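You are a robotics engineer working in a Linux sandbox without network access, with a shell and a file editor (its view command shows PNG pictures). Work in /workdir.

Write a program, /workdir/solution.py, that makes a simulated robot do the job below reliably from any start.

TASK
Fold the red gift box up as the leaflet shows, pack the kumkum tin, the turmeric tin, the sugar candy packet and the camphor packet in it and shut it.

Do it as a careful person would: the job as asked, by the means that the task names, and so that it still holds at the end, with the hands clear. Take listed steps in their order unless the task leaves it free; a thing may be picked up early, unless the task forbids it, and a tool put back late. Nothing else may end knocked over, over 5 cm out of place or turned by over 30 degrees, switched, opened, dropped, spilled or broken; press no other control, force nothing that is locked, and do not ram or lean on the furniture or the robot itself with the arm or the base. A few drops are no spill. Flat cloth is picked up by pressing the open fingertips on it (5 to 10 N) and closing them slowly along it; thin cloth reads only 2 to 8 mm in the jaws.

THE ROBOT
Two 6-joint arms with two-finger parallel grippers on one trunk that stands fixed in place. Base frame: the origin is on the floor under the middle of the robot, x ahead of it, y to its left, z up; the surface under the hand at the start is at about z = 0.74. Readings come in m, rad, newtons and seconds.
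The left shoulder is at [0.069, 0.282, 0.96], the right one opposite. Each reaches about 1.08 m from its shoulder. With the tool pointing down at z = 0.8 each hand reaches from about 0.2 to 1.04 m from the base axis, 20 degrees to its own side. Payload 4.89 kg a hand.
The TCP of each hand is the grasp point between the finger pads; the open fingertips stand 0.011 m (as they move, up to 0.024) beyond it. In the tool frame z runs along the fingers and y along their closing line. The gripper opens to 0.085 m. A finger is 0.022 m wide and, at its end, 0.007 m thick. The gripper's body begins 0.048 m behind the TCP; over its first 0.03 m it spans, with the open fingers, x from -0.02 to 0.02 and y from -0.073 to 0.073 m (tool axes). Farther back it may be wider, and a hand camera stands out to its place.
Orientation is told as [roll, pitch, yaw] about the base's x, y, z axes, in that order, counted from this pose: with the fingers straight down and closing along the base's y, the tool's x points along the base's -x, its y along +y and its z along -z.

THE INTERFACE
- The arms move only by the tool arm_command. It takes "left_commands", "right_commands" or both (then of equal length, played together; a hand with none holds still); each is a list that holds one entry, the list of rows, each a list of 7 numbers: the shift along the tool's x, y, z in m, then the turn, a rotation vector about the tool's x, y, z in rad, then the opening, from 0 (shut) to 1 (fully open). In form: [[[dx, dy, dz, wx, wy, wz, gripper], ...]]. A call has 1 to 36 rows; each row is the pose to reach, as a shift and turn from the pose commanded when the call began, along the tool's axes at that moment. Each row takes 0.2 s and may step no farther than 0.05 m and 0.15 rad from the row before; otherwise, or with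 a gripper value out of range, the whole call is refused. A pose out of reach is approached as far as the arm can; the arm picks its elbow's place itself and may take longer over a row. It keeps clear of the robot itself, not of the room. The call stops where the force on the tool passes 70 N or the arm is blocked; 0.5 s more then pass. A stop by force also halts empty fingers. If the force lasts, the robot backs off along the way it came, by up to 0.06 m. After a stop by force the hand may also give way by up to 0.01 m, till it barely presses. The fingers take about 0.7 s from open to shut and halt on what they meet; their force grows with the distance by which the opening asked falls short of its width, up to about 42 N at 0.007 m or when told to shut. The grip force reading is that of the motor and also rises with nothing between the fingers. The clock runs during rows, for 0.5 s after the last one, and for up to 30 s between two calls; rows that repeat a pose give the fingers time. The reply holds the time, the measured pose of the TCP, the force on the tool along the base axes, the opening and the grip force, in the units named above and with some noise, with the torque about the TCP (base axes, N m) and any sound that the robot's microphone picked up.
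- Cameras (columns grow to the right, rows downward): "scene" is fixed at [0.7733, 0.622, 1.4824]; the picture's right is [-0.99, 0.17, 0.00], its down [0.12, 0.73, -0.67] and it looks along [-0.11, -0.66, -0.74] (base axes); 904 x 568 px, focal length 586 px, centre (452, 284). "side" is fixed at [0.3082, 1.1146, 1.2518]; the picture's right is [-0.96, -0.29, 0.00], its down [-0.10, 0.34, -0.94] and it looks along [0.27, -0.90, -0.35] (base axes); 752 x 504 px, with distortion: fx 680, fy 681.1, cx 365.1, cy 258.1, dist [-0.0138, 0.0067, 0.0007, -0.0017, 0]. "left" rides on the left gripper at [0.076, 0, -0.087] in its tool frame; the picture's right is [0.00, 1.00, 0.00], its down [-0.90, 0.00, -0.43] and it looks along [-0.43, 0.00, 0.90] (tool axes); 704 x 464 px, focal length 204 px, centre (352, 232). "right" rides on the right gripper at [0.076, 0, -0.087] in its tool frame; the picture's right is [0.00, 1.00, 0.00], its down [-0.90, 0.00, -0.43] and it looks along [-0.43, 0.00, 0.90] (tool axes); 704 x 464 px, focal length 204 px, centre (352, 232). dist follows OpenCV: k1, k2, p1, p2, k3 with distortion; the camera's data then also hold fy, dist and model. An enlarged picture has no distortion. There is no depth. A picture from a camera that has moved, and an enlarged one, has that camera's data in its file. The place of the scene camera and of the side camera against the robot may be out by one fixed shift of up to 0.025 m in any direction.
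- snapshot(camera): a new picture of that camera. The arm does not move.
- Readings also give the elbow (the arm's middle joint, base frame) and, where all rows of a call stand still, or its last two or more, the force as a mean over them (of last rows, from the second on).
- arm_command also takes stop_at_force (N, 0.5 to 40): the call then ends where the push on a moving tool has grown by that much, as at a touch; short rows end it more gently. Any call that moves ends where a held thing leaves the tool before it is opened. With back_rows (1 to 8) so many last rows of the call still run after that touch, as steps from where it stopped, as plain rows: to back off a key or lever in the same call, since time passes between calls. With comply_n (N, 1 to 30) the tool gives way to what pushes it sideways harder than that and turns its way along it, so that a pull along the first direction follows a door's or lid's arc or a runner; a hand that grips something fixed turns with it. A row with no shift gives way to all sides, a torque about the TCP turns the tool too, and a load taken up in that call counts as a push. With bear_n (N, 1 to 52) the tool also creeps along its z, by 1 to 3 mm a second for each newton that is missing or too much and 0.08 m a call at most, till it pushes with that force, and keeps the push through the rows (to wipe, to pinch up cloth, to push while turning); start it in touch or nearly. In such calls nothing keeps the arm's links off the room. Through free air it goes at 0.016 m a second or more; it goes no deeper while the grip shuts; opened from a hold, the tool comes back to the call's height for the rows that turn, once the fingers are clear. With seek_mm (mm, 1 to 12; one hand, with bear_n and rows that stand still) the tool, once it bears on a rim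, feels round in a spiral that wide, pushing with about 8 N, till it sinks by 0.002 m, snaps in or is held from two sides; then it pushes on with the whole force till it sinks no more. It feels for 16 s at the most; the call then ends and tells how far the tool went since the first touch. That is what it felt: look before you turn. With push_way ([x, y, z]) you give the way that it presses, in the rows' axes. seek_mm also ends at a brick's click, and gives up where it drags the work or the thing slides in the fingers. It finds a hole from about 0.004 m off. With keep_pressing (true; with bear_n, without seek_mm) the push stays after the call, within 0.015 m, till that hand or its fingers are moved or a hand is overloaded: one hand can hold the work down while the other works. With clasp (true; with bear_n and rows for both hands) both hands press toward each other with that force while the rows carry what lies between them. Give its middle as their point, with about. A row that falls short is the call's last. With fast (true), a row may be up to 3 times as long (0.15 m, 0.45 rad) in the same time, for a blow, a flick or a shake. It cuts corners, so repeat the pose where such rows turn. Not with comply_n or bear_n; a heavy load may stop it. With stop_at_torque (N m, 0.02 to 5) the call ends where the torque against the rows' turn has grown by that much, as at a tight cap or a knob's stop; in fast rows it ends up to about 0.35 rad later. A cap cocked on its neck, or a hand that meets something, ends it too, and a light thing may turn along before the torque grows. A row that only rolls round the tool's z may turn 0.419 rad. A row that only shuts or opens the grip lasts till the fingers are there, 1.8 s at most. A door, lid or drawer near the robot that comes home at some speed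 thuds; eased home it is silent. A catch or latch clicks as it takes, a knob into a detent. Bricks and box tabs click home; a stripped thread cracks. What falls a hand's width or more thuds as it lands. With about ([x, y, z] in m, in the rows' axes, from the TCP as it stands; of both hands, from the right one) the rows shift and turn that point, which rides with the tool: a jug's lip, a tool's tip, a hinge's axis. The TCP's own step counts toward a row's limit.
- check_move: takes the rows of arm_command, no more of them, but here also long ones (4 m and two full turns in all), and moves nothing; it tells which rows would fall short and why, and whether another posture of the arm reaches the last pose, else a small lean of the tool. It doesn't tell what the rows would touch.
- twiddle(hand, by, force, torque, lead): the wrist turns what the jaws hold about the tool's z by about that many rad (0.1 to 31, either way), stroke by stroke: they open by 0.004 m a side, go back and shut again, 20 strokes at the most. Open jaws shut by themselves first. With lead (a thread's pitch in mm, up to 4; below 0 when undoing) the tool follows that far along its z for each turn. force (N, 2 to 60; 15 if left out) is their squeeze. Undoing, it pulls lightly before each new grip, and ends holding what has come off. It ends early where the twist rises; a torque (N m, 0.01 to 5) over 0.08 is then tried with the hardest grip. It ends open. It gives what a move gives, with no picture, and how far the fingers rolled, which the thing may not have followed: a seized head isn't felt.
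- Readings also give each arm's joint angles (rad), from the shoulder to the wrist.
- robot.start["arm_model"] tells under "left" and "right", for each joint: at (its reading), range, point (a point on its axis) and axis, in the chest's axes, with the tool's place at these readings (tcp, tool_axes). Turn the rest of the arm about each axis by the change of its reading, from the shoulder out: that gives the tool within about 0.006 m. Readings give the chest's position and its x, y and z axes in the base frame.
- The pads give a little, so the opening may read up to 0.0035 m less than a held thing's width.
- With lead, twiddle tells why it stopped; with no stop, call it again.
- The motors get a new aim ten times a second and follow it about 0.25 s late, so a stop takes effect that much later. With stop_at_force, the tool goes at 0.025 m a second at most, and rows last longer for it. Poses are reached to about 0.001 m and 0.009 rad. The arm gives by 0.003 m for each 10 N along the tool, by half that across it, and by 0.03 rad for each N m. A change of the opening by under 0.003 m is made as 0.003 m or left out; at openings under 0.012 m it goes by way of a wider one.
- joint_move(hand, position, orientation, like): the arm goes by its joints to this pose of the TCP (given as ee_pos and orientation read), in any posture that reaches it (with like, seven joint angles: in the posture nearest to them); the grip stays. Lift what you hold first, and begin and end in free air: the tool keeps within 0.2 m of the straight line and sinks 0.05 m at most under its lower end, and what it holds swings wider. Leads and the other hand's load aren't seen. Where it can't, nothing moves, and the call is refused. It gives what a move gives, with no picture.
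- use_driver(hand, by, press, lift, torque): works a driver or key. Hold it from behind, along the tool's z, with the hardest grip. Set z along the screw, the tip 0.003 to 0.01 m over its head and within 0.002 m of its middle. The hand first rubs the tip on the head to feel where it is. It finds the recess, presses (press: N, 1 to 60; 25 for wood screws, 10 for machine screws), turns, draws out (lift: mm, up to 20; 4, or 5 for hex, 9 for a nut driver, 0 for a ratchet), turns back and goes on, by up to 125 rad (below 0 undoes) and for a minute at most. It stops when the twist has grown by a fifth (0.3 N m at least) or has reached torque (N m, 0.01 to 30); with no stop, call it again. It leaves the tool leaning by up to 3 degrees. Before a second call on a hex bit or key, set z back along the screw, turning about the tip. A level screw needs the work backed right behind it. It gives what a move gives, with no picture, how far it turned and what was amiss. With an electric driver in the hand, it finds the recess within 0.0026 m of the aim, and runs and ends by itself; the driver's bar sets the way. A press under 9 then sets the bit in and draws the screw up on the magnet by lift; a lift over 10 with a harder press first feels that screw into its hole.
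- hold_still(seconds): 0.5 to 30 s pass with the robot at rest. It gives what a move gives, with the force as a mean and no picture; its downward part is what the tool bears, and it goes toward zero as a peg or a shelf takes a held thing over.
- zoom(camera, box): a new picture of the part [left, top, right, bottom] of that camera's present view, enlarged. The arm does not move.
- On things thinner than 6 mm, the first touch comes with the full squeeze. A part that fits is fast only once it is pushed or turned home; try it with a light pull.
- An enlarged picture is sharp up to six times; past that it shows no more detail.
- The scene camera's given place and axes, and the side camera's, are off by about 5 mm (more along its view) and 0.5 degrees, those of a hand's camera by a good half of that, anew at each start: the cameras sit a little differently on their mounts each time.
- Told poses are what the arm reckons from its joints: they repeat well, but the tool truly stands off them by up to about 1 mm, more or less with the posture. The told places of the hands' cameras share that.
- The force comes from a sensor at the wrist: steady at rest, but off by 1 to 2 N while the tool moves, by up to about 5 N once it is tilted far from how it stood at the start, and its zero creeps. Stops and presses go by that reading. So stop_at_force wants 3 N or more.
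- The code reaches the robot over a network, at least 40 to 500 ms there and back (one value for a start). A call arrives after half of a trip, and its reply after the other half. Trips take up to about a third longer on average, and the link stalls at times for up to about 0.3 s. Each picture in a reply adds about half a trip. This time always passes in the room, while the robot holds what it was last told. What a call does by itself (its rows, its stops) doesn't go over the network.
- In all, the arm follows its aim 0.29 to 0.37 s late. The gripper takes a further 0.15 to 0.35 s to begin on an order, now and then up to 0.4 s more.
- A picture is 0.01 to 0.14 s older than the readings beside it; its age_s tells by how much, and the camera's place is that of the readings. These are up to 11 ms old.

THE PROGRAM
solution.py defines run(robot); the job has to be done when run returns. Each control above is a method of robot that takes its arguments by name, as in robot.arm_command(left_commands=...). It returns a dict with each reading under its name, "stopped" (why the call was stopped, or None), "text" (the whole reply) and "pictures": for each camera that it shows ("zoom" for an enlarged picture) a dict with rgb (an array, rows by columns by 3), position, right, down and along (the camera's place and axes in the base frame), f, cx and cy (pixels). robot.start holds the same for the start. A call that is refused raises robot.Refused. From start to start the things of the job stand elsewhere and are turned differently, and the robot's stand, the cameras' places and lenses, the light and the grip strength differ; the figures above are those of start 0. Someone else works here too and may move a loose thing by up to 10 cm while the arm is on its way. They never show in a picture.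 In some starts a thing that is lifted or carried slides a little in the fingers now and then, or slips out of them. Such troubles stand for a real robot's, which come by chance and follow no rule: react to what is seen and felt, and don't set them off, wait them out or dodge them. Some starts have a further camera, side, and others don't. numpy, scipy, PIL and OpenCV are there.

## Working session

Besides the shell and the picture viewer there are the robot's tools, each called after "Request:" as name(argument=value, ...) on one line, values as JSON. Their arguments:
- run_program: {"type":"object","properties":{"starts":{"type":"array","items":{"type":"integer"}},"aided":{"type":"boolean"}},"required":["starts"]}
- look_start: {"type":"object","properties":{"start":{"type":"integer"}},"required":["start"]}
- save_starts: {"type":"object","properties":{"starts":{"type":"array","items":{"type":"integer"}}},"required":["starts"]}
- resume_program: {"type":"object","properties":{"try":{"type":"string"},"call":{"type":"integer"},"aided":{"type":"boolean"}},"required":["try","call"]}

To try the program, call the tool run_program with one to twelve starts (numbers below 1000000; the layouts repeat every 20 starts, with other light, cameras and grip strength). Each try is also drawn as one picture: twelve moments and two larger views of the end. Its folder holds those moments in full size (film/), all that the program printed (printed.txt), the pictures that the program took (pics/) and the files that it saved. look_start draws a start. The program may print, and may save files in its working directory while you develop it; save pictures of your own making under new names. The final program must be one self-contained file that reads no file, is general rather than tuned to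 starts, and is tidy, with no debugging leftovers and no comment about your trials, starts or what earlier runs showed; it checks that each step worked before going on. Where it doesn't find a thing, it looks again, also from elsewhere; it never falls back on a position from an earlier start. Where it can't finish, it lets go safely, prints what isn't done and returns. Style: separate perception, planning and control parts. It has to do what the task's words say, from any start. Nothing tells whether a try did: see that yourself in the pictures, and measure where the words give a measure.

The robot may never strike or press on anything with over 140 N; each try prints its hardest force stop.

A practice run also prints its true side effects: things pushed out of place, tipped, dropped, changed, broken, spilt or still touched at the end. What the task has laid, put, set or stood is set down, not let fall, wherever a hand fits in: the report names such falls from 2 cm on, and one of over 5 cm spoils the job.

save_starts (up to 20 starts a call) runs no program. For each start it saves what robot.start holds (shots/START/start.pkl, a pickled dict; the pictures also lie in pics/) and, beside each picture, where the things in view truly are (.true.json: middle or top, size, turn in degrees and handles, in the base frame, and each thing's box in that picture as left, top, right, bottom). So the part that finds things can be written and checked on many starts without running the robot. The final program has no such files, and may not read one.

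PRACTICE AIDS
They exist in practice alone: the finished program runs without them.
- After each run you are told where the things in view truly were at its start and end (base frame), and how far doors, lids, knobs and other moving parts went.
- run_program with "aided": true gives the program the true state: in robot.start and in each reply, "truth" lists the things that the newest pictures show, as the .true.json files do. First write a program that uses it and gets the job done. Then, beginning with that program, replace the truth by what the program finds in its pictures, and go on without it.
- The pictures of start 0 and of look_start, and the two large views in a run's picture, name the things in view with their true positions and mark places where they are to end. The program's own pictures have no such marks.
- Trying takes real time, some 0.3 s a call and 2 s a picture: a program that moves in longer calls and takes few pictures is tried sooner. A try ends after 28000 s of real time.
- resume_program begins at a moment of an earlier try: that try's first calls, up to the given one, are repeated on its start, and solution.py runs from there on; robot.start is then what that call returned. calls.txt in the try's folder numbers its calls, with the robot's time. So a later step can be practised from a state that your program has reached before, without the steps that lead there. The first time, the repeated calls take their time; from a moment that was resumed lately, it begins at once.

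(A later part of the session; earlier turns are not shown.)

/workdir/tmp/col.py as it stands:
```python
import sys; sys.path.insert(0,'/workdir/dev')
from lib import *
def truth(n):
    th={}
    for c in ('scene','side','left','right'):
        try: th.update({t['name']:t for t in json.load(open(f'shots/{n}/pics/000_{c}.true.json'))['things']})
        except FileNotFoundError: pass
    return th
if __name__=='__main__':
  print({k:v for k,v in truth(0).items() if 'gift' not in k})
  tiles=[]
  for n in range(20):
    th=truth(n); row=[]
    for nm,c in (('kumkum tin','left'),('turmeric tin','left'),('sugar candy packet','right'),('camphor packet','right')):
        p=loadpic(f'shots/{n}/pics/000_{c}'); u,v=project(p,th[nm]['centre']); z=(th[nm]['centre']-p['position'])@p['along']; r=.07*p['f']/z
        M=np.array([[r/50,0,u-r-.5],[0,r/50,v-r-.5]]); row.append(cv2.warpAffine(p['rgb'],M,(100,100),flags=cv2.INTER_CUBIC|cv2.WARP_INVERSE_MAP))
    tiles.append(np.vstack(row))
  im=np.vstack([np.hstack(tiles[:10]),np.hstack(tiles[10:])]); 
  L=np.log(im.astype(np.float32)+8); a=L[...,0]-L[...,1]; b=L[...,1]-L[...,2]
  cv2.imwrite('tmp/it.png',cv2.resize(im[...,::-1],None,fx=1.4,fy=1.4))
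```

```bash
cd /workdir; cat dev/run.py dev/dbg.py dev/mk.sh dev/geo.py; cat tmp/lg.sh
```

```text
import pickle, base64, traceback, time
SH = {'front': 'f', 'back': 'b', 'lid': 'lid', 'flap': 'tuck'}
for _s in ('left', 'right'):
    for _k, _v in {'front ear': 'fe', 'back ear': 'be', 'outer': 'o', 'top': 't', 'inner': 'i', 'wing': 'w'}.items(): SH[f'{_s} {_k}'] = _s[0] + _v
LOG = open('log.txt', 'a')
def log(*a): print(*a, file=LOG, flush=True)
def run(robot):
    spy = Spy(robot); spy.n = RESUME.get('n', 0); J = Job(spy); A = J.arms; E = J.eyes; saves = {}; first = 0
    if 'job' in RESUME:
        first, keys, J.box, items, J.edge, hold, E.mounts = pickle.loads(base64.b64decode(RESUME['job']))
        A.key = {h: Key(*k) for h, k in keys.items()}; J.items = dict(zip(ITEMS, items)); J.holding = hold and (hold[0], Key(*hold[1]))
    aided = 'truth' in robot.start
    def berr(b):
        if not b or not aided: return str(b and (round(b['x']), round(b['y']), round(b['yaw'])))
        t = spy.box(); return f"err {t.local([b['x'], b['y']])} {wrap(b['yaw'] - t.yaw):.1f}"
    def wrapm(o, name, show):
        f = getattr(o, name)
        def g(*a, **k):
            r = f(*a, **k); log(f'  [{spy.n}] {name}', show(r, *a, **k)); return r
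        setattr(o, name, g)
    def ierr(r, it):
        if not r or not aided: return f'{it.name[:3]} {r and np.array([r["x"], r["y"], r["yaw"]])}'
        t = spy.truth[it.name]; return f"{it.name[:3]} err {place_of(r) - np.array(t['centre'][:2]) * 1000} {0 if it.round else wrap(r['yaw'] - t['yaw'], 180):.0f}"
    records = []; depth = [0]; init = View.__init__
    def init2(v, hand, pic): init(v, hand, pic); v.tag = (hand, float(pic['f']), float(pic['cx']), [float(c) for c in pic['position']], int(pic['rgb'][::16, ::16].sum()))
    View.__init__ = init2
    def tbox(r):
        t = spy.box(); return {**r, 'x': t.x, 'y': t.y, 'yaw': t.yaw}
    def titem(it):
        t = spy.truth[it.name]; return {'x': t['centre'][0] * 1000, 'y': t['centre'][1] * 1000, 'yaw': t['yaw'], **({'z': CARD} if math.dist(t['centre'][:2], np.array(spy.box()[:2]) / 1000) < .1 else {})}
    def eye(name, show, fix=None):
        f = getattr(E, name)
        def g(*a):
            if depth[0]: return f(*a)
            rec = dict(m=name, n=spy.n, mounts=dict(E.mounts), truth=copy.deepcopy(spy.truth), ang=dict(spy.ang),
                       a=[('item', x.name) if isinstance(x, Item) else ('views', [v.tag for v in x]) if isinstance(x, list) and x and isinstance(x[0], View) else ('packed', {k.name: dict(v) for k, v in x.items()}) if isinstance(x, dict) and any(isinstance(k, Item) for k in x) else ('raw', copy.deepcopy(x)) for x in a])
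            records.append(rec); pickle.dump(records, open('records.pkl', 'wb'))
            depth[0] = 1; E.share = 0; t0 = time.process_time()
            try: r = f(*a)
            finally: depth[0] = 0
            log(f'  [{spy.n}] {name} {E.share:.2f}', show(r, *a), f'({time.process_time() - t0:.1f}s)')
            r2 = fix(r, *a) if fix and aided and RESUME.get('cheat') else None
            if r2: log('  CHEAT'); print('CHEAT', spy.n, name); return r2
            return r
        setattr(E, name, g)
    def fixbox(r, v, l, c=(), *_):
        t = spy.box()
        if not r or math.dist(place_of(r), t[:2]) > 4.5 or any(abs(r[n] - spy.ang.get(SH[n], 0)) > 14 for n in c):
            return {**tbox(l), **{n: spy.ang.get(SH[n], 0) for n in (*c, *[n for n in ('front', 'back', 'lid') if n in l])}}
    def fixitem(r, it, *a):
        t = titem(it)
        if (not r or math.dist(place_of(r), place_of(t)) > 5) and (t.get('z') or math.dist(place_of(a[-1]), place_of(t)) < 15) and not spy.truth[it.name]['tilt']: return t
    eye('box', lambda r, v, l, c=(), *_: f"{''.join(x.hand[0] for x in v)} {berr(r)} " + ' '.join(f"{SH[n]}={r[n]:.0f}({spy.ang.get(SH[n], 0):.0f})" for n in dict.fromkeys((*c, 'front', 'back', 'lid')) if r and n in r), fixbox)
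    eye('find_blank', lambda r, v: berr(r)); eye('table_edge', lambda r, *a: f'{r and round(r, 1)}')
    eye('item', lambda r, it, *a: ierr(r, it), lambda r, it, v, near, *a: fixitem(r, it, near)); eye('find_item', lambda r, it, *a: ierr(r, it)); eye('packed', lambda r, it, *a: ierr(r, it), lambda r, it, v, b, *a: fixitem(r, it, b))
    def moved(hands):
        o = ''
        for h in hands:
            m = A.measured(h); F = A.force(h); b = J.frame() if J.box else Frame(0, 0, 0)
            o += f' {h[0]}:{np.r_[b.local(m[:2]), m.z - TABLE]} e{math.dist(m[:3], A.key[h][:3]):.1f} F{np.r_[F[:2] @ turn2(b.yaw), F[2]]} w{A.width(h):.1f}/{A.reply[h + "_gripper_force"]:.0f}'
        ch = {k: v for k, v in spy.ang.items() if abs(v - spy.shown.get(k, 0)) > .9}; spy.shown.update(ch)
        if aided:
            for n in ('red gift box', *[i.name for i in ITEMS]):
                t = spy.truth.get(n); bb = t and (*[round(1000 * c) for c in t['centre']], round(t['yaw']), t.get('tilt'))
                if bb != spy.shown.get(n): o += f' {n[:3]}{bb}'.replace(', ', ','); spy.shown[n] = bb
        return f'{A.reply["time_s"]:.0f}s' + o + ' ' + ' '.join(f'{k}={v:.0f}' for k, v in ch.items())
    wrapm(A, 'move', lambda r, p, **k: moved(p) + (f' STOP {r[:50]}' if r else '')); wrapm(A, 'wait', lambda r, s: moved(J.free_hands()))
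    steps = J.steps()
    for i, step in list(enumerate(steps))[first:RESUME.get('last', 99)]:
        name = step.name
        saves[spy.n] = base64.b64encode(pickle.dumps((i, {h: tuple(k) for h, k in A.key.items()}, J.box, [J.items.get(it) for it in ITEMS], J.edge, J.holding and (J.holding[0], tuple(J.holding[1])), E.mounts))).decode()
        json.dump(saves, open('saves.json', 'w')); log(f'== {i} {name} (call {spy.n})')
        def action(step=step):
            try: step.action()
            except Exception as e: log('SETBACK', e if isinstance(e, Setback) else traceback.format_exc()); raise
        try:
            if J.attempt(step._replace(action=action)): print('FAILED', i, name); return
        except Exception:
            print(traceback.format_exc()[-700:]); return
    print('DONE', {k: v for k, v in spy.ang.items() if abs(v - 90) > 2.5}, [(n[:3], [round(c) for c in spy.box().local(np.array(t['centre'][:2]) * 1000)], round(t['centre'][2] * 1000 - 740), t['tilt']) for n in [i.name for i in ITEMS] if aided for t in [spy.truth[n]]])

np.set_printoptions(precision=1, suppress=True, linewidth=170)
SHORT = {'front wall': 'f', 'back wall': 'b', 'lid': 'lid', 'tuck flap': 'tuck'}
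for _s in ('left', 'right'):
    for _k, _v in {'front ear': 'fe', 'back ear': 'be', 'outer wall': 'o', 'wall top': 't', 'inner wall': 'i', 'lid wing': 'w'}.items(): SHORT[f'{_s} {_k}'] = _s[0] + _v
class Spy:
    def __init__(s, robot):
        s.r = robot; s.start = robot.start; s.Refused = robot.Refused; s.n = 0; s.truth = {}; s.ang = {}; s.shown = {}; s.note(robot.start)
    def note(s, r):
        for t in r.get('truth') or []:
            n = t['name'].replace('red gift box ', ''); s.truth[n] = t
            if n in SHORT: s.ang[SHORT[n]] = t['now']
    def __getattr__(s, name):
        def call(**k):
            r = getattr(s.r, name)(**k); s.n += 1; s.note(r); open('texts.txt', 'a').write(f'--- {s.n} {name}\n' + r.get('text', '') + '\n')
            if r.get('stopped') and 'as much as was asked' not in r['stopped']: pass
            for l in r.get('text', '').split('\n'):
                if 'sound' in l.lower() or 'heard' in l.lower(): log('  SOUND', s.n, l[:120])
            return r
        return call
    def box(s):
        b = s.truth['red gift box']; return Frame(b['centre'][0] * 1000, b['centre'][1] * 1000, b['yaw'])
def say(A, tag, *hands):
    s = A.robot; b = s.box(); o = f'[{s.n}] {A.reply["time_s"]:.0f}s {tag}'
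    for h in hands:
        m = A.measured(h); F = A.force(h); e = np.linalg.norm(np.array(m[:3]) - A.key[h][:3])
        o += f' {h[0]}:{np.r_[b.local(m[:2]), m.z - TABLE]} e{e:.1f}/{np.degrees(Rotation.from_matrix(m.axes().T @ A.key[h].axes()).magnitude()):.1f} F{np.r_[F[:2] @ turn2(b.yaw), F[2]]} w{A.width(h):.0f}'
    ch = {k: v for k, v in s.ang.items() if abs(v - s.shown.get(k, 0)) > .9}; s.shown.update(ch)
    t = s.truth['red gift box']; bb = (t['centre'], t['yaw'], t['tilt'])
    if bb != s.shown.get('box'): o += f' box{bb}'; s.shown['box'] = bb
    print(o, ' '.join(f'{k}={v:.0f}' for k, v in ch.items()))
import json
class DevArms(Arms):
    log = {}
    def dump(s):
        s.log[s.robot.n] = {h: [float(v) for v in k] for h, k in s.key.items()}; json.dump(s.log, open('keys.json', 'w'))
    def _play(s, *a):
        r = super()._play(*a); s.dump(); return r
    def wait(s, t):
        super().wait(t); s.dump()
def resume(robot, **w):
    A = DevArms(Spy(robot)); A.robot.n = RESUME.get('n', 0)
    if 'keys' in RESUME:
        A.key = {h: Key(*k) for h, k in RESUME['keys'].items()}; return A
    for h in HANDS:
        A.key[h] = A.key[h].but(w=w.get(h + '_w', A.key[h].w if A.key[h].w > 3 else 0), cam=w.get(h, -180)); A.key[h] = A.measured(h)
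    return A
def shot(A, cam, P=None, half=120):
    """zoomed picture round a base-frame point"""
    pic = A.robot.start['pictures'].get(cam) if cam in ('scene', 'side') else None
    if pic is None: pic = A.robot.snapshot(camera=cam)['pictures'][cam]
    if P is None: return pic
    d = np.array(P) / 1000 - pic['position']; z = d @ pic['along']; u = pic['cx'] + pic['f'] * (d @ pic['right']) / z; v = pic['cy'] + pic['f'] * (d @ pic['down']) / z
    H, W = pic['rgb'].shape[:2]; r = half / 1000 * pic['f'] / z
    return A.robot.zoom(camera=cam, box=[int(max(0, u - r)), int(max(0, v - r * H / W)), int(min(W, u + r)), int(min(H, v + r * H / W))])
def chk(A, h, k):
    o, ax = A.key[h].tcp(), A.key[h].axes()
    t = A.robot.check_move(**{h + '_commands': [[[*(ax.T @ (k.tcp() - o) / 1000).tolist(), *Rotation.from_matrix(ax.T @ k.axes()).as_rotvec().tolist(), k.w / STROKE]]]})['text']
    return '.' if 'every row is in reach' in t else t
#!/bin/bash
# [R=try:call] [L=last step] dev/mk.sh
cd /workdir; python3 - "$R" "$L" "$C" > tmp/res.py <<'PY'
import sys, json, glob, os
r, l, c = sys.argv[1:4]; o = {'cheat': 1} if c else {}
if l: o['last'] = int(l)
if r:
    t, n = r.split(':'); o['n'] = int(n); o['job'] = json.load(open(glob.glob(f'runs/{t}*/saves.json')[0]))[n]
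print('RESUME =', o)
PY
cat tmp/res.py dev/core.py dev/see.py dev/plan.py dev/job.py dev/dbg.py dev/run.py > solution.py; python3 -m py_compile solution.py; cut -c1-60 tmp/res.py
"""offline geometry: gripper point cloud, blank panels, distances, drawing (box frame, mm)"""
import sys; sys.path.insert(0,'/workdir/dev')
from lib import *
from scipy.spatial import cKDTree, ConvexHull
from functools import lru_cache
def prism(poly, hw, d):
    """poly in (y,s) ; extruded +-hw along x"""
    P=np.array(poly,float); pts=[]
    for a,b in zip(P,np.roll(P,-1,0)):
        n=max(1,int(np.ceil(np.linalg.norm(b-a)/d))); pts+=[a+(b-a)*i/n for i in range(n)]
    pts=np.array(pts); xs=np.linspace(-hw,hw,int(2*hw/d)+2)
    out=[np.c_[np.full(len(pts),x),pts] for x in xs]
    lo,hi=P.min(0),P.max(0); G=np.array([(a,b) for a in np.arange(lo[0],hi[0],d) for b in np.arange(lo[1],hi[1],d)])
    G=G[[cv2.pointPolygonTest(P.astype(np.float32),tuple(map(float,g)),False)>0 for g in G]]
    if len(G): out+=[np.c_[np.full(len(G),x),G] for x in (-hw,hw)]
    return np.vstack(out)
def cyl(r,s0,s1,d):
    o=[(r*np.cos(a),r*np.sin(a),s) for a in np.arange(0,6.28,d/r) for s in np.arange(s0,s1+1,d)]
    o+=[(q*np.cos(a),q*np.sin(a),s0) for q in np.arange(d,r,d) for a in np.arange(0,6.28,d/q)]
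    return np.array(o)
@lru_cache(None)
def parts(w):
    """list of point sets in tool axes, origin between the finger ends"""
    h=w/2; e=h-5.7; rise=math.sqrt(57.5**2-e*e); base=44.5+rise   # s of the spring link pivot
    py=13.2+e; th=math.atan2(44,37); dth=math.atan2(rise,e)-th
    dv=(30.6+31.5*math.cos(dth)+4.1*math.sin(dth), base+6-(31.5*math.sin(dth)-4.1*math.cos(dth)))
    L=[]
    for sg in (1,-1):
        m=np.array([1,sg,1])
        L.append(prism([(h,0),(h+7,0),(h+7,37.5),(h,37.5)],11,2)*m)
        L.append(prism([(h+3,7),(h+8,7),(h+30,48),(h+30,55),(h+22,57),(h+2,48)],13.5,3)*m)
        L.append(prism([(h+30,48),(dv[0]+7,dv[1]-3),(dv[0]+5,dv[1]+7),(30,base+13),(8,base),(h+2,44)],19.5,5)*m)
    L.append(prism([(-20,base-13),(20,base-13),(37,base),(37,base+20),(-37,base+20),(-37,base)],30,6))
    L.append(cyl(38,base,base+110,8)); L.append(cyl(58,base+115,base+220,12))
    tl=tiplen(w/85.4)*1000
    c=prism([(-16,tl+72),(16,tl+72),(16,tl+106),(-16,tl+106)],17,6)+[84,0,0]; L.append(c)
    L.append(prism([(-6,tl+92),(6,tl+92),(6,tl+118),(-6,tl+118)],18,6)+[52,0,0])
    L.append(prism([(-16,base),(16,base),(16,base+36),(-16,base+36)],12,6)+[-48,0,0])
    return [p*[1,1,-1] for p in L]
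def hand(P,R,w=0): return np.vstack(parts(round(w)))@R.T+P
def mirror(poly): return [(-x,y) for x,y in poly][::-1]
EAR=[(90,2.5),(138,2.5),(138,38),(117,51.5),(90,53.5)]
WING=[(82,114),(92,117),(102,124),(115,140),(128,162),(128,198),(82,214)]
def panels(**a):
    """a: angles in degrees: f b lid tuck, and l/r + fe be o t i w.  gives name -> (poly, R, t)"""
    g=lambda k:D(a.get(k,0)); out={}
    def child(par,piv,ax,ang):
        R,t=par; Q=rot(ax,ang); piv=np.array(piv,float); return R@Q, R@(piv-Q@piv)+t
    F=(np.eye(3),np.array([0,0,1.5])); rect=lambda x0,x1,y0,y1:[(x0,y0),(x1,y0),(x1,y1),(x0,y1)]
    out['floor']=(rect(-93,93,-56.3,56.3),*F)
    f=child(F,(0,-56.3,0),(-1,0,0),g('f')); out['f']=(rect(-90,90,-111.3,-56.3),*f)
    b=child(F,(0,56.3,0),(1,0,0),g('b')); out['b']=(rect(-90,90,56.3,111.6),*b)
    l=child(b,(0,111.6,0),(1,0,0),g('lid')); out['lid']=(rect(-82,82,111.6,221),*l)
    out['tuck']=([(-77.5,221),(77.5,221),(77.5,250),(72,264),(57,270),(-57,270),(-72,264),(-77.5,250)],*child(l,(0,221,0),(1,0,0),g('tuck')))
    for s,n in ((1,'r'),(-1,'l')):
        M=(lambda p:p) if s>0 else mirror; ax=(0,-s,0)
        out[n+'fe']=(M([(x,-56.3-y) for x,y in EAR]),*child(f,(90*s,0,0),ax,g(n+'fe')))
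        out[n+'be']=(M([(x,56.3+y) for x,y in EAR]),*child(b,(90*s,0,0),ax,g(n+'be')))
        out[n+'w']=(M(WING),*child(l,(82*s,0,0),ax,g(n+'w')))
        o=child(F,(93.3*s,0,0),ax,g(n+'o')); out[n+'o']=(M(rect(93.3,148.3,-57,57)),*o)
        t=child(o,(148.3*s,0,0),ax,g(n+'t')); out[n+'t']=(M(rect(148.3,155.2,-53.5,53.5)),*t)
        out[n+'i']=(M([(155.2,-53.5),(208.5,-51),(208.5,51),(155.2,53.5)]),*child(t,(155.2*s,0,0),ax,g(n+'i')))
    return out
def pdist(pts,panel):
    poly,R,t=panel; q=(pts-t)@R; P=np.array(poly,float)
    near=np.abs(q[:,2])<60
    if not near.any(): return 60.
    q=q[near]; d=np.full(len(q),1e9); inside=np.zeros(len(q),bool)
    for a,b in zip(P,np.roll(P,-1,0)):
        u=np.clip((q[:,:2]-a)@(b-a)/((b-a)@(b-a)),0,1); d=np.minimum(d,np.linalg.norm(q[:,:2]-a-u[:,None]*(b-a),axis=1))
        if a[1]!=b[1]: inside^=((a[1]>q[:,1])!=(b[1]>q[:,1]))&(q[:,0]<a[0]+(q[:,1]-a[1])*(b[0]-a[0])/(b[1]-a[1]))
    d[inside]=0; z=np.abs(q[:,2])-1.5
    return float(np.where(inside,z,np.hypot(d,np.maximum(z,0))).min())
def clear(pts,PN,below=15,skip=()):
    o={k:round(pdist(pts,p),1) for k,p in PN.items() if k not in skip}; o['table']=round(float(pts[:,2].min()),1)
    return {k:v for k,v in o.items() if v<below}
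def gap(a,b): return round(float(cKDTree(a).query(b)[0].min()),1)
def draw(scenes,path,views=((0,0),(90,0),(0,90)),sc=1.0,size=(520,360)):
    rows=[]
    for PN,hands,label in scenes:
        ims=[]
        for az,el in views:
            V=Rx(D(el-90))@Rz(D(-az)); im=np.full((size[1],size[0],3),255,np.uint8); it=[]
            pr=lambda p:np.c_[size[0]/2+sc*(p@V.T)[:,0],size[1]*(.5+.4*math.cos(D(el)))-sc*(p@V.T)[:,1]].astype(np.int32)
            for k,(poly,R,t) in PN.items():
                p=np.c_[poly,np.zeros(len(poly))]@R.T+t; it.append(((p@V.T)[:,2].mean(),pr(p),(90,90,230)))
            for j,(P,R,w) in enumerate(hands):
                for q in parts(round(w)):
                    p=q@R.T+P; it.append(((p@V.T)[:,2].mean(),cv2.convexHull(pr(p)),((170,170,170),(230,190,150))[j%2]))
            for _,p,c in sorted(it,key=lambda e:e[0]):
                ov=im.copy(); cv2.fillPoly(ov,[p],c); im=cv2.addWeighted(ov,.6,im,.4,0); cv2.polylines(im,[p],True,(0,0,150) if c[2]==230 else (60,60,60),1,cv2.LINE_AA)
            cv2.putText(im,label,(4,14),0,.45,(0,0,0)); ims.append(im)
        rows.append(np.hstack(ims))
    cv2.imwrite(path,np.vstack(rows))
def tool(cam,lx=0,ly=0):
    """box-frame tool axes: camera toward azimuth cam (deg, 0=+x), body leaning by lx toward +x and ly toward +y"""
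    R=Rz(D(cam)+np.pi)@R0; a=math.hypot(lx,ly)
    return lean([lx,ly,0],D(a))@R if a else R
if __name__=='__main__':
    PN=panels(f=85,b=85,rfe=90,rbe=90,lfe=80,lbe=80,ro=90,rt=80,ri=30)
    draw([(PN,[(np.array([-30,-10,3]),tool(-90,-15,-10),0),(np.array([80,-10,35]),tool(-90,25,-8),50)],'t')],'/workdir/tmp/g.png')
#!/bin/bash
# tmp/lg.sh run from to  : log lines between step markers, without perch moves
sed -n "/== $2 /,/== $3 /p" runs/$1/log.txt | grep -vE ':\[ *-?(19[6-9]|20[0-3])\.[0-9]? +-4[2-8]\.' | sed -E 's/ (sug|cam|kum|tur)\([^)]*\)//g; s/ \([0-9.]+s\)//; s/  +/ /g' | cut -c1-${4:-150}
```

```bash
cd /workdir; ls runs | tail -30; ls shots | head -30; cat tmp/t8.py; python3 -c "
import json;print(json.dumps(json.load(open('shots/0/pics/000_scene.true.json')))[:1500])" 2>/dev/null || ls shots/0 shots/0/*
```

```text
042_start6
042_start7
043_start7
044_start0
044_start12
044_start19
044_start7
045_start0
045_start12
045_start19
045_start4
045_start7
045_start9
046_start4
047_start1
047_start12
047_start19
047_start2
047_start3
047_start4
047_start7
047_start9
048_start1
048_start12
048_start19
048_start4
048_start5
048_start6
048_start8
048_start9
0
1
10
11
12
13
14
15
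16
17
18
19
2
3
4
5
6
7
8
9
import sys,time,glob; sys.path.insert(0,'/workdir/tmp')
from col import truth
for f in ('core','see','plan'): exec(open(f'/workdir/dev/{f}.py').read())
edges=[425,325,425,475,327,475,475,375,475,375,475,325,525,325,475,475,425,325,375,425]; print([(e,laid_out(e).y) for e in (325,375,425,475,525)])
print('chk',[in_reach('left',Key(x,7,740+z,-185)) for x,z in ((887.5,24),(875,24),(865,24))])
for n in range(20):
    T=truth(n); t=T['red gift box']; b={'x':t['centre'][0]*1000,'y':t['centre'][1]*1000,'yaw':t['yaw']}; o=f'{n} d={wrap(-90-b["yaw"]):.0f}'; t0=time.time()
    st={it:{'x':T[it.name]['centre'][0]*1000,'y':T[it.name]['centre'][1]*1000,'yaw':T[it.name]['yaw']} for it in ITEMS}
    for it in ITEMS:
        ob=np.vstack([i.footprint(s) for i,s in st.items() if i is not it]); g=plan_grasp(it,st[it],ob,True); g2=plan_grasp(it,st[it],ob,False)
        o+=f" {it.name[:1]}({st[it]['x']-edges[n]:.0f},{st[it]['y']:.0f}){'' if g.possible else '!'}{'' if g2.possible else '?'}"
    for k in range(4):
        p=plan_stroke(b,edges[n])
        if not p:
            o+=' drag'; c=turning_place(edges[n])-turn2(b['yaw'])@HUB; b.update(x=c[0],y=c[1]); continue
        be,pa=p; tr=pa['left'][-1].cam-be['left'].cam; c=(np.array(pa['left'][-1][:2])+pa['right'][-1][:2])/2; b={'x':c[0],'y':c[1],'yaw':b['yaw']+tr}
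        o+=f" turn {tr:.0f}"
        if abs(wrap(b['yaw']+90))<1 and abs(b['x']-edges[n]-90)<3: break
    print(o,'%.1fs'%(time.time()-t0))
{"time_s": 0.0, "things": [{"name": "red gift box", "centre": [0.721, 0.127, 0.741], "size": [0.186, 0.113, 0.003], "yaw": 147.0, "tilt": 0, "foot_top_z": [0.74, 0.743], "box": [354, 327, 501, 430]}, {"name": "kumkum tin", "centre": [0.549, 0.358, 0.752], "size": [0.043, 0.042, 0.024], "yaw": -55.0, "tilt": 0, "foot_top_z": [0.74, 0.764], "box": [573, 486, 611, 527]}, {"name": "red gift box inside", "top": [0.718, 0.124, 0.743], "size": [0.142, 0.086], "yaw": 147.0}, {"name": "turmeric tin", "centre": [0.774, 0.337, 0.752], "size": [0.043, 0.042, 0.024], "yaw": -82.0, "tilt": 0, "foot_top_z": [0.74, 0.764], "box": [391, 497, 427, 539]}, {"name": "sugar candy packet", "centre": [0.494, -0.334, 0.752], "size": [0.075, 0.048, 0.024], "yaw": 161.0, "tilt": 0, "foot_top_z": [0.74, 0.764], "box": [487, 155, 525, 182]}, {"name": "camphor packet", "centre": [0.541, -0.21, 0.751], "size": [0.052, 0.038, 0.022], "yaw": -175.0, "tilt": 0, "foot_top_z": [0.74, 0.762], "box": [482, 198, 515, 224]}, {"name": "red gift box right front ear", "centre": [0.669, 0.258, 0.741], "handles": [[0.65, 0.266, 0.741]], "moves": "turns", "axis": [0.54, 0.84, 0.0], "pivot": [0.691, 0.247, 0.741], "now": -0.0, "shut_open": [90.0, 0.0], "box": [456, 430, 505, 468]}, {"name": "red gift box right inner wall", "centre": [0.567, 0.225, 0.741], "handles": [[0.551, 0.236, 0.741]], "moves": "turns", "axis": [0.54, 0.84, 0.0], "pivot": [0.59, 0.211, 0.741], "now": 0.0, "shut_open": [90.0, 0.0], "box": [516, 390, 5
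```

```bash
cd /workdir; grep -n "blocked" runs/048*/log.txt | cut -c1-220; grep -n "limit" runs/048*/log.txt | cut -c1-250
```

```text
runs/048_start12/log.txt:114:  [126] move 241s r:[172.2 -82.3  76.6] e0.0 F[ 0.4 -1.4  1.2] w0.0/33 red(621,-113,741,-91,0)  STOP stopped in row 2 (right hand): the arm was blocked
runs/048_start12/log.txt:115:SETBACK stopped in row 2 (right hand): the arm was blocked; the commanded pose is now the measured one
runs/048_start12/log.txt:116:  [131] move 249s r:[183.6 -89.1 123.3] e0.0 F[ 0.5 -1.7  0.9] w0.0/33 red(622,-113,741,-91,0)  STOP stopped in row 3 (right hand): the arm was blocked
runs/048_start12/log.txt:130:  [154] move 288s r:[142.7 -38.6  24. ] e0.0 F[ 0.  -1.7  1.3] w0.0/33 red(624,-114,741,-91,0) b=90 rfe=86 f=86 STOP stopped in row 2 (right hand): the arm was blocked
runs/048_start12/log.txt:131:SETBACK stopped in row 2 (right hand): the arm was blocked (forearm on something outside); the commanded pose is now the measured one
runs/048_start12/log.txt:132:  [159] move 300s r:[130.9 -47.8  59.1] e0.0 F[ 0.  -1.2  1.5] w0.0/33 red(625,-113,741,-91,0)  STOP stopped in row 4 (right hand): the arm was blocked
runs/048_start12/log.txt:146:  [182] move 342s r:[129.8 -43.3  20.7] e0.0 F[ 0.1 -1.7  1.8] w0.0/33 red(627,-114,741,-91,0) rfe=90 STOP stopped in row 2 (right hand): the arm was blocked
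runs/048_start12/log.txt:147:SETBACK stopped in row 2 (right hand): the arm was blocked (forearm on something outside); the commanded pose is now the measured one
runs/048_start12/log.txt:148:  [187] move 349s r:[141.6 -51.6  52.3] e0.0 F[ 0.4 -2.   1.3] w0.0/33  STOP stopped in row 3 (right hand): the arm was blocked
runs/048_start12/log.txt:162:  [210] move 391s r:[140.5 -36.5  26. ] e0.0 F[-0.1 -1.7  1.4] w0.0/32 red(629,-117,741,-91,0) b=89 rfe=92 STOP stopped in row 3 (right hand): the arm was blocked
runs/048_start12/log.txt:163:SETBACK stopped in row 3 (right hand): the arm was blocked (forearm on something outside); the commanded pose is now the measured one
runs/048_start4/log.txt:40:SETBACK stopped in row 26 (right hand): the force on the tool passed its limit at 70 N (the readings are from after the stop); the commanded pose is now the measured one
runs/048_start5/log.txt:56:SETBACK stopped in row 3 (left hand): the force on the tool passed its limit at 70 N (the readings are from after the stop); the commanded pose is now the measured one
```

```bash
cd /workdir; grep -n -E "blocked|limit" runs/04[78]*/texts.txt | cut -c1-200 | awk -F: '{print $1":"$2": "$3$4$5}' | head -50; sed -n 20,45p runs/048_start4/log.txt | cut -c1-220; echo; sed -n 40,60p runs/048_start5/log.txt | cut -c1-220
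```

```text
runs/047_start19/texts.txt:1022: stopped in row 7 (left hand) the force on the tool passed its limit at 70 N (the readings are from after the stop); the commanded pose is now the measured one
runs/047_start2/texts.txt:1684: stopped in row 5 (right hand) the arm was blocked; the commanded pose is now the measured one
runs/047_start7/texts.txt:3036: stopped in row 5 (right hand) the force on the tool passed its limit at 70 N (the readings are from after the stop); the commanded pose is now the measured one
runs/047_start9/texts.txt:2327: stopped in row 4 (right hand) the arm was blocked; the commanded pose is now the measured one
runs/048_start12/texts.txt:1995: stopped in row 8 (right hand) the arm was blocked; the commanded pose is now the measured one
runs/048_start12/texts.txt:2021: stopped in row 2 (right hand) the arm was blocked; the commanded pose is now the measured one
runs/048_start12/texts.txt:2047: stopped in row 3 (right hand) the arm was blocked; the commanded pose is now the measured one
runs/048_start12/texts.txt:2073: stopped in row 3 (right hand) the arm was blocked; the commanded pose is now the measured one
runs/048_start12/texts.txt:2099: stopped in row 2 (right hand) the arm was blocked; the commanded pose is now the measured one
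runs/048_start12/texts.txt:2124: stopped in row 7 (right hand) the arm was blocked (forearm on something outside); the commanded pose is now the measured one
runs/048_start12/texts.txt:2150: stopped in row 3 (right hand) the arm was blocked (forearm on something outside); the commanded pose is now the measured one
runs/048_start12/texts.txt:2176: stopped in row 4 (right hand) the arm was blocked; the commanded pose is now the measured one
runs/048_start12/texts.txt:2202: stopped in row 4 (right hand) the arm was blocked; the commanded pose is now the measured one
runs/048_start12/texts.txt:2228: stopped in row 3 (right hand) the arm was blocked (forearm on something outside); the commanded pose is now the measured one
runs/048_start12/texts.txt:2426: stopped in row 8 (right hand) the arm was blocked (forearm on something outside); the commanded pose is now the measured one
runs/048_start12/texts.txt:2452: stopped in row 3 (right hand) the arm was blocked; the commanded pose is now the measured one
runs/048_start12/texts.txt:2478: stopped in row 3 (right hand) the arm was blocked; the commanded pose is now the measured one
runs/048_start12/texts.txt:2504: stopped in row 3 (right hand) the arm was blocked (forearm on something outside); the commanded pose is now the measured one
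runs/048_start12/texts.txt:2624: stopped in row 5 (right hand) the arm was blocked (forearm on something outside); the commanded pose is now the measured one
runs/048_start12/texts.txt:2650: stopped in row 2 (right hand) the arm was blocked (forearm on something outside); the commanded pose is now the measured one
runs/048_start12/texts.txt:2676: stopped in row 2 (right hand) the arm was blocked (forearm on something outside); the commanded pose is now the measured one
runs/048_start12/texts.txt:2702: stopped in row 2 (right hand) the arm was blocked (forearm on something outside); the commanded pose is now the measured one
runs/048_start12/texts.txt:2728: stopped in row 2 (right hand) the arm was blocked (forearm on something outside); the commanded pose is now the measured one
runs/048_start12/texts.txt:2753: stopped in row 6 (right hand) the arm was blocked (forearm on something outside); the commanded pose is now the measured one
runs/048_start12/texts.txt:2779: stopped in row 4 (right hand) the arm was blocked (forearm on something outside); the commanded pose is now the measured one
runs/048_start12/texts.txt:2805: stopped in row 4 (right hand) the arm was blocked (forearm on something outside); the commanded pose is now the measured one
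runs/048_start12/texts.txt:2831: stopped in row 4 (right hand) the arm was blocked (forearm on something outside); the commanded pose is now the measured one
runs/048_start12/texts.txt:2857: stopped in row 4 (right hand) the arm was blocked (forearm on something outside); the commanded pose is now the measured one
runs/048_start12/texts.txt:3054: stopped in row 8 (right hand) the arm was blocked (forearm on something outside); the commanded pose is now the measured one
runs/048_start12/texts.txt:3080: stopped in row 3 (right hand) the arm was blocked; the commanded pose is now the measured one
runs/048_start12/texts.txt:3106: stopped in row 3 (right hand) the arm was blocked; the commanded pose is now the measured one
runs/048_start12/texts.txt:3132: stopped in row 4 (right hand) the arm was blocked; the commanded pose is now the measured one
runs/048_start12/texts.txt:3252: stopped in row 5 (right hand) the arm was blocked (forearm on something outside); the commanded pose is now the measured one
runs/048_start12/texts.txt:3278: stopped in row 2 (right hand) the arm was blocked (forearm on something outside); the commanded pose is now the measured one
runs/048_start12/texts.txt:3304: stopped in row 3 (right hand) the arm was blocked (forearm on something outside); the commanded pose is now the measured one
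runs/048_start12/texts.txt:3330: stopped in row 2 (right hand) the arm was blocked (forearm on something outside); the commanded pose is now the measured one
runs/048_start12/texts.txt:3356: stopped in row 2 (right hand) the arm was blocked (forearm on something outside); the commanded pose is now the measured one
runs/048_start12/texts.txt:3381: stopped in row 7 (right hand) the arm was blocked (forearm on something outside); the commanded pose is now the measured one
runs/048_start12/texts.txt:3407: stopped in row 3 (right hand) the arm was blocked (forearm on something outside); the commanded pose is now the measured one
runs/048_start12/texts.txt:3433: stopped in row 3 (right hand) the arm was blocked; the commanded pose is now the measured one
runs/048_start12/texts.txt:3459: stopped in row 3 (right hand) the arm was blocked (forearm on something outside); the commanded pose is now the measured one
runs/048_start12/texts.txt:3485: stopped in row 3 (right hand) the arm was blocked; the commanded pose is now the measured one
runs/048_start12/texts.txt:3683: stopped in row 7 (right hand) the arm was blocked (forearm on something outside); the commanded pose is now the measured one
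runs/048_start12/texts.txt:3709: stopped in row 2 (right hand) the arm was blocked (forearm on something outside); the commanded pose is now the measured one
runs/048_start12/texts.txt:3735: stopped in row 3 (right hand) the arm was blocked; the commanded pose is now the measured one
runs/048_start12/texts.txt:3761: stopped in row 3 (right hand) the arm was blocked; the commanded pose is now the measured one
runs/048_start12/texts.txt:3880: stopped in row 5 (right hand) the arm was blocked (forearm on something outside); the commanded pose is now the measured one
runs/048_start12/texts.txt:3906: stopped in row 2 (right hand) the arm was blocked (forearm on something outside); the commanded pose is now the measured one
runs/048_start12/texts.txt:3932: stopped in row 3 (right hand) the arm was blocked (forearm on something outside); the commanded pose is now the measured one
runs/048_start12/texts.txt:3958: stopped in row 3 (right hand) the arm was blocked (forearm on something outside); the commanded pose is now the measured one
  [18] move 31s l:[ -99.1 -318.1   16.3] e1.1 F[-0.4  0.1  1. ] w42.9/23 kum(396,331,752,140,0) 
  [19] move 33s l:[ -98.9 -318.4   15.6] e0.5 F[0.3 0.5 0.5] w46.4/0 
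  [20] move 35s l:[ -88.5 -335.6  100.3] e0.6 F[-0.2  0.6  0.2] w46.4/0 
  [21] move 38s r:[208.4 237.  105.9] e0.6 F[ 0.2 -0.5  0.4] w63.6/0 
  [23] item 1.00 sug err [1.  0.1] -1 (0.0s)
  [24] move 40s r:[208.6 237.5  38.9] e1.0 F[-0.8 -0.2  1.3] w63.6/0 
  [25] move 42s r:[208.5 238.1  10.7] e0.6 F[-0.3 -0.1  0.2] w63.6/0 
  [26] move 44s r:[208.7 238.1  10.9] e0.5 F[-0.8 -0.2  0.5] w48.0/23 sug(408,-306,752,127,0) 
  [27] move 46s r:[209.  238.1  45.6] e0.5 F[-0.2 -0.2 -0.6] w48.0/22 sug(408,-306,787,127,0) 
  [28] move 48s r:[236.4 284.6  30.8] e0.6 F[ 0.1 -0.  -0.9] w48.0/23 sug(407,-360,772,127,0) 
  [29] move 50s r:[236.4 284.4  10.9] e0.0 F[-0.6 -0.3  0.8] w48.0/23 sug(407,-359,752,127,0)  STOP stopped in row 1 (right hand): the force on the to
  [30] move 52s r:[236.  284.7  10.8] e0.5 F[-0.5  0.4  0.9] w51.3/0 
  [31] move 54s r:[239.5 265.3  96. ] e0.9 F[ 0.4 -0.6  0.1] w51.3/0 
  [32] move 57s l:[ -60.4 -195.8  169.8] e0.4 F[-0.6 -0.1 -0.1] w0.0/31 r:[139.1 150.7 169.6] e0.7 F[ 0.3 -0.9  0. ] w0.0/30 
  [34] box 0.86 lr err [-1.1  0.9] -0.1  (0.1s)
  [35] move 61s r:[154.9  78.8  70.5] e0.5 F[-0.6  0.   0.5] w0.0/30 l:[-155.  -79.   70.] e0.0 F[-0.5  0.9 -0.3] w0.0/31 
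  [37] box 0.70 lr err [-1.8  1.2] -0.2  (0.1s)
  [38] move 64s r:[155.   79.2  11.1] e1.1 F[-0.5  0.4  1. ] w0.0/30 l:[-155.   -78.9   10. ] e0.1 F[-0.2 -0.2  0.4] w0.0/31 
  [39] move 66s r:[155.7  77.9   1.2] e3.0 F[1.5 0.3 9.9] w0.0/30 l:[-155.2  -78.8    0.9] e2.4 F[ 0.5 -0.7  4.7] w0.0/32 
  [40] move 72s r:[ 14.  168.1   1.2] e0.0 F[-0.1  0.3 -0.4] w0.0/30 l:[ -98.9 -145.3    3.9] e0.0 F[-0.4  0.2  0.5] w0.0/32 red(510,21,742,-108,0)  STOP stopped in row 26 (right hand): the force on the t
SETBACK stopped in row 26 (right hand): the force on the tool passed its limit at 70 N (the readings are from after the stop); the commanded pose is now the measured one
  [41] move 76s l:[ -99.2 -145.8  239.8] e0.6 F[-0.2  0.3  0.1] w0.0/32 red(511,21,742,-108,0) 
  [42] move 78s l:[-201.5  -45.4  239.9] e1.6 F[-0.1  0.2  0.4] w0.0/31 
  [43] move 82s r:[ 14.1 167.5 239.9] e1.0 F[ 1.1 -0.7 -0.4] w0.0/30 
  [44] move 84s r:[200.5 -44.9 238.8] e1.3 F[ 0.   0.  -0.2] w0.0/29 
  [45] move 87s l:[ -61.9 -195.7  169.4] e1.4 F[-0.4 -0.1 -0.1] w0.0/31 r:[138.9 150.8 169.4] e0.7 F[-0.2  0.4  0. ] w0.0/30 

  [40] move 62s l:[  21.8 -203.7  169.5] e0.6 F[0.3 0.6 0.3] w0.0/31 r:[ 67.  194.  170.2] e0.6 F[-0.3 -0.1  0.1] w0.0/30 
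  [42] box 0.87 lr err [-0.4 -0.9] -0.5  (0.1s)
  [43] move 66s r:[155.9  77.9  70. ] e1.4 F[-0.3  0.2  0. ] w0.0/30 l:[-154.2  -79.4   69.9] e0.9 F[ 0.1  0.7 -0. ] w0.0/30 
  [45] box 0.73 lr err [-0.8 -0.9] -0.4  (0.1s)
  [46] move 68s r:[155.8  77.8  11. ] e1.7 F[ 0.1 -0.3  0.6] w0.0/30 l:[-154.9  -79.6    9.4] e0.9 F[-0.   0.5  0.1] w0.0/31 
  [47] move 69s r:[155.4  79.1   1.1] e2.6 F[1.9 0.1 8.6] w0.0/30 l:[-154.6  -79.     1.9] e3.4 F[ 1.2 -1.3  6.2] w0.0/30 
  [49] move 80s r:[ 61.6 186.7   0.9] e0.9 F[-0.6  0.2 -0.2] w0.0/30 l:[ 165.5 -119.6    4.2] e2.4 F[-3.7  0.2  7.4] w0.0/28 red(585,24,742,-105,0) 
  [50] move 82s r:[ 59.1 194.6  69.2] e1.3 F[-0.4 -0.1  0. ] w0.0/31 l:[ 169.8 -127.3   68.9] e1.2 F[-0.3  1.1 -0.2] w0.0/30 red(582,26,742,-106,0) 
  [51] move 84s l:[-200.6  -45.9  169.1] e1.4 F[ 0.7 -0.1 -0.4] w0.0/30 r:[200.4 -45.1 168.9] e1.2 F[ 0.1  0.1 -0.3] w0.0/30 
  [53] box 0.82 lr err [-1.3 -0.3] 0.3  (0.7s)
  [54] move 86s l:[-180.2  -97.3  170.2] e0.3 F[ 0.6  0.3 -0.1] w0.0/30 r:[204.7   9.8 170.9] e1.3 F[-0.5  0.5 -0.3] w0.0/30 
  [56] box 0.82 lr err [-1.2 -0.1] 0.3  (0.1s)
  [57] move 89s r:[155.3  79.4  69.7] e0.6 F[-0.8  0.9  0.1] w0.0/31 l:[-155.1  -79.    70.3] e0.3 F[0.1 0.1 0.4] w0.0/31 
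  [59] box 0.80 lr err [-1.2 -0.6] 0.4  (0.1s)
  [60] move 91s r:[155.5  79.2   9.7] e0.6 F[-0.7  0.   0.1] w0.0/31 l:[-154.9  -78.9   10.3] e0.3 F[ 0.8 -0.5  0.3] w0.0/30 
  [61] move 92s r:[154.3  79.1   0.9] e0.0 F[0.4 0.  1.3] w0.0/31 l:[-155.3  -78.8    1.7] e0.0 F[ 0.6 -0.4  1.2] w0.0/30  STOP stopped in row 3 (left hand): the force on the too
SETBACK stopped in row 3 (left hand): the force on the tool passed its limit at 70 N (the readings are from after the stop); the commanded pose is now the measured one
  [62] move 96s l:[-155.1  -78.9  240.1] e0.1 F[ 0.3  0.2 -0.3] w0.0/31 
  [63] move 97s l:[-200.   -45.3  239.6] e0.5 F[ 0.5 -0.1 -0.3] w0.0/31 
  [64] move 101s r:[154.7  79.2 240.1] e0.4 F[-0.2  0.2 -0.9] w0.0/31 
  [65] move 102s r:[200.2 -44.4 239.6] e0.7 F[-0.5  0.5  0. ] w0.0/31 
```

Request:
look_start(start=12)

```text
time_s: 0.0
left_ee_pos: [0.6122, 0.2558, 1.0026]
left_orientation: [0.0, 0.0, 0.002]
left_force: [0.0, 0.0, 0.0]
left_ft_torque: [0.0, 0.0, 0.0]
left_grip_width: 0.0851
left_gripper_force: 0.0
left_joint angles: [0.054, 0.215, 0.0, 1.695, 1.909, 1.571, 0.056]
left_elbow: [0.1499, 0.408, 1.375]
right_ee_pos: [0.5051, -0.2434, 1.0811]
right_orientation: [0.0, 0.0, 0.0]
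right_force: [0.0, 0.0, 0.0]
right_ft_torque: [0.0, 0.0, 0.0]
right_grip_width: 0.0851
right_gripper_force: 0.0
right_joint angles: [0.094, -0.065, 0.0, 1.791, 1.726, 1.571, 0.094]
right_elbow: [0.032, -0.4161, 1.3841]
chest position: [-0.0, -0.0002, 0.9601]
chest axes: [[1.0, 0.0, 0.0], [0.0, 1.0, 0.0], [0.0, 0.0, 1.0]]
pictures: runs/049_start12/pics/000_scene.png, runs/049_start12/pics/000_right.png, runs/049_start12/pics/000_left.png, runs/049_start12/pics/000_side.png
```

View /workdir/runs/049_start12/pics/000_scene.png

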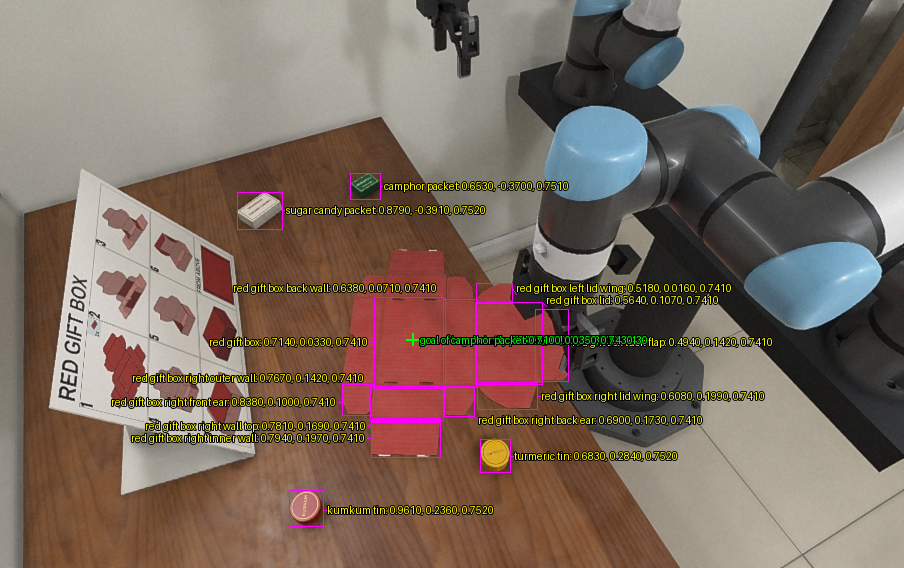

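```bash
cd /workdir; grep -n -B1 -A28 "^--- 61 " runs/048_start5/texts.txt | cut -c1-260; grep -n -A26 "^--- 40 " runs/048_start4/texts.txt | cut -c1-260; grep -i -E "hardest|force stop" runs/048*/printed.txt | head
```

```text
891-chest axes: [[1.0, 0.0, 0.0001], [0.0, 1.0, 0.0], [-0.0001, 0.0, 1.0]]
892:--- 61 arm_command
893-time_s: 92.5
894-left_ee_pos: [0.5482, 0.198, 0.7646]
895-left_orientation: [0.003, -0.003, -0.276]
896-left_force: [-0.6, -0.5, 1.2]
897-left_ft_torque: [0.04, 0.04, 0.0]
898-left_grip_width: 0.0
899-left_gripper_force: 30.0
900-left_joint angles: [0.176, 0.497, 0.0, 2.061, 2.562, 1.574, -0.099]
901-left_elbow: [0.2591, 0.3779, 1.333]
902-right_ee_pos: [0.6167, -0.1427, 0.7638]
903-right_orientation: [0.002, 0.0, -0.274]
904-right_force: [-0.1, -0.4, 1.3]
905-right_ft_torque: [0.02, 0.05, 0.01]
906-right_grip_width: 0.0
907-right_gripper_force: 31.2
908-right_joint angles: [0.244, 0.632, 0.0, 1.798, 2.429, 1.569, 0.518]
909-right_elbow: [0.3019, -0.353, 1.3028]
910-left joints allow a turn about the tool's z of: [2.967, -3.142]
911-right joints allow a turn about the tool's z of: [2.443, -3.491]
912-chest position: [0.0, 0.0, 0.96]
913-chest axes: [[1.0, 0.0, 0.0], [0.0, 1.0, 0.0], [0.0, 0.0, 1.0]]
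914-stops so far: 1, the hardest at 70 N
915-stopped in row 3 (left hand): the force on the tool passed its limit at 70 N (the readings are from after the stop); the commanded pose is now the measured one
916---- 62 arm_command
917-time_s: 96.1
918-left_ee_pos: [0.548, 0.1978, 1.003]
919-left_orientation: [0.005, -0.005, -0.276]
920-left_force: [0.1, -0.3, -0.3]
584:--- 40 arm_command
585-time_s: 71.8
586-left_ee_pos: [0.4836, 0.1801, 0.7668]
587-left_orientation: [0.0, -0.007, -0.414]
588-left_force: [0.5, 0.0, 0.5]
589-left_ft_torque: [0.0, 0.07, 0.0]
590-left_grip_width: 0.0
591-left_gripper_force: 31.5
592-left_joint angles: [0.236, 0.417, 0.0, 2.206, 2.63, 1.569, -0.178]
593-left_elbow: [0.2259, 0.373, 1.349]
594-right_ee_pos: [0.5423, -0.1478, 0.7641]
595-right_orientation: [-0.005, 0.012, -0.089]
596-right_force: [0.2, -0.2, -0.4]
597-right_ft_torque: [0.03, 0.04, -0.01]
598-right_grip_width: 0.0
599-right_gripper_force: 30.2
600-right_joint angles: [0.271, 0.527, 0.0, 1.997, 2.512, 1.573, 0.36]
601-right_elbow: [0.2641, -0.356, 1.3271]
602-left joints allow a turn about the tool's z of: [2.793, -3.142]
603-right joints allow a turn about the tool's z of: [2.618, -3.316]
604-chest position: [-0.0, -0.0, 0.9599]
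605-chest axes: [[1.0, 0.0, 0.0001], [0.0, 1.0, 0.0001], [-0.0001, -0.0001, 1.0]]
606-stops so far: 1, the hardest at 70 N
607-stopped in row 26 (right hand): the force on the tool passed its limit at 70 N (the readings are from after the stop); the commanded pose is now the measured one
608---- 41 arm_command
609-time_s: 75.6
610-left_ee_pos: [0.4835, 0.1807, 1.0027]
```

```bash
cd /workdir; for f in runs/04[78]*/texts.txt; do awk -v f=$f '/^--- /{c=$2} /passed its limit/{print f, c, substr($0,1,45)}' $f; done; echo; for f in runs/048*/texts.txt; do awk -v f=$f '/^--- /{c=$2} /blocked/{print f, c, substr($0,1,85)}' $f; done | grep -v start12
```

```text
runs/047_start19/texts.txt 64 stopped in row 7 (left hand): the force on th
runs/047_start7/texts.txt 179 stopped in row 5 (right hand): the force on t
runs/048_start4/texts.txt 40 stopped in row 26 (right hand): the force on 
runs/048_start5/texts.txt 61 stopped in row 3 (left hand): the force on th
runs/048_start9/texts.txt 78 stopped in row 4 (left hand): the force on th

runs/048_start6/texts.txt 101 stopped in row 4 (right hand): the arm was blocked; the commanded pose is now the mea
runs/048_start8/texts.txt 107 stopped in row 9 (right hand): the arm was blocked; the commanded pose is now the mea
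runs/048_start8/texts.txt 113 stopped in row 3 (right hand): the arm was blocked; the commanded pose is now the mea
runs/048_start8/texts.txt 114 stopped in row 3 (right hand): the arm was blocked (forearm on something outside); th
runs/048_start8/texts.txt 115 stopped in row 4 (right hand): the arm was blocked; the commanded pose is now the mea
runs/048_start9/texts.txt 133 stopped in row 4 (right hand): the arm was blocked; the commanded pose is now the mea
```

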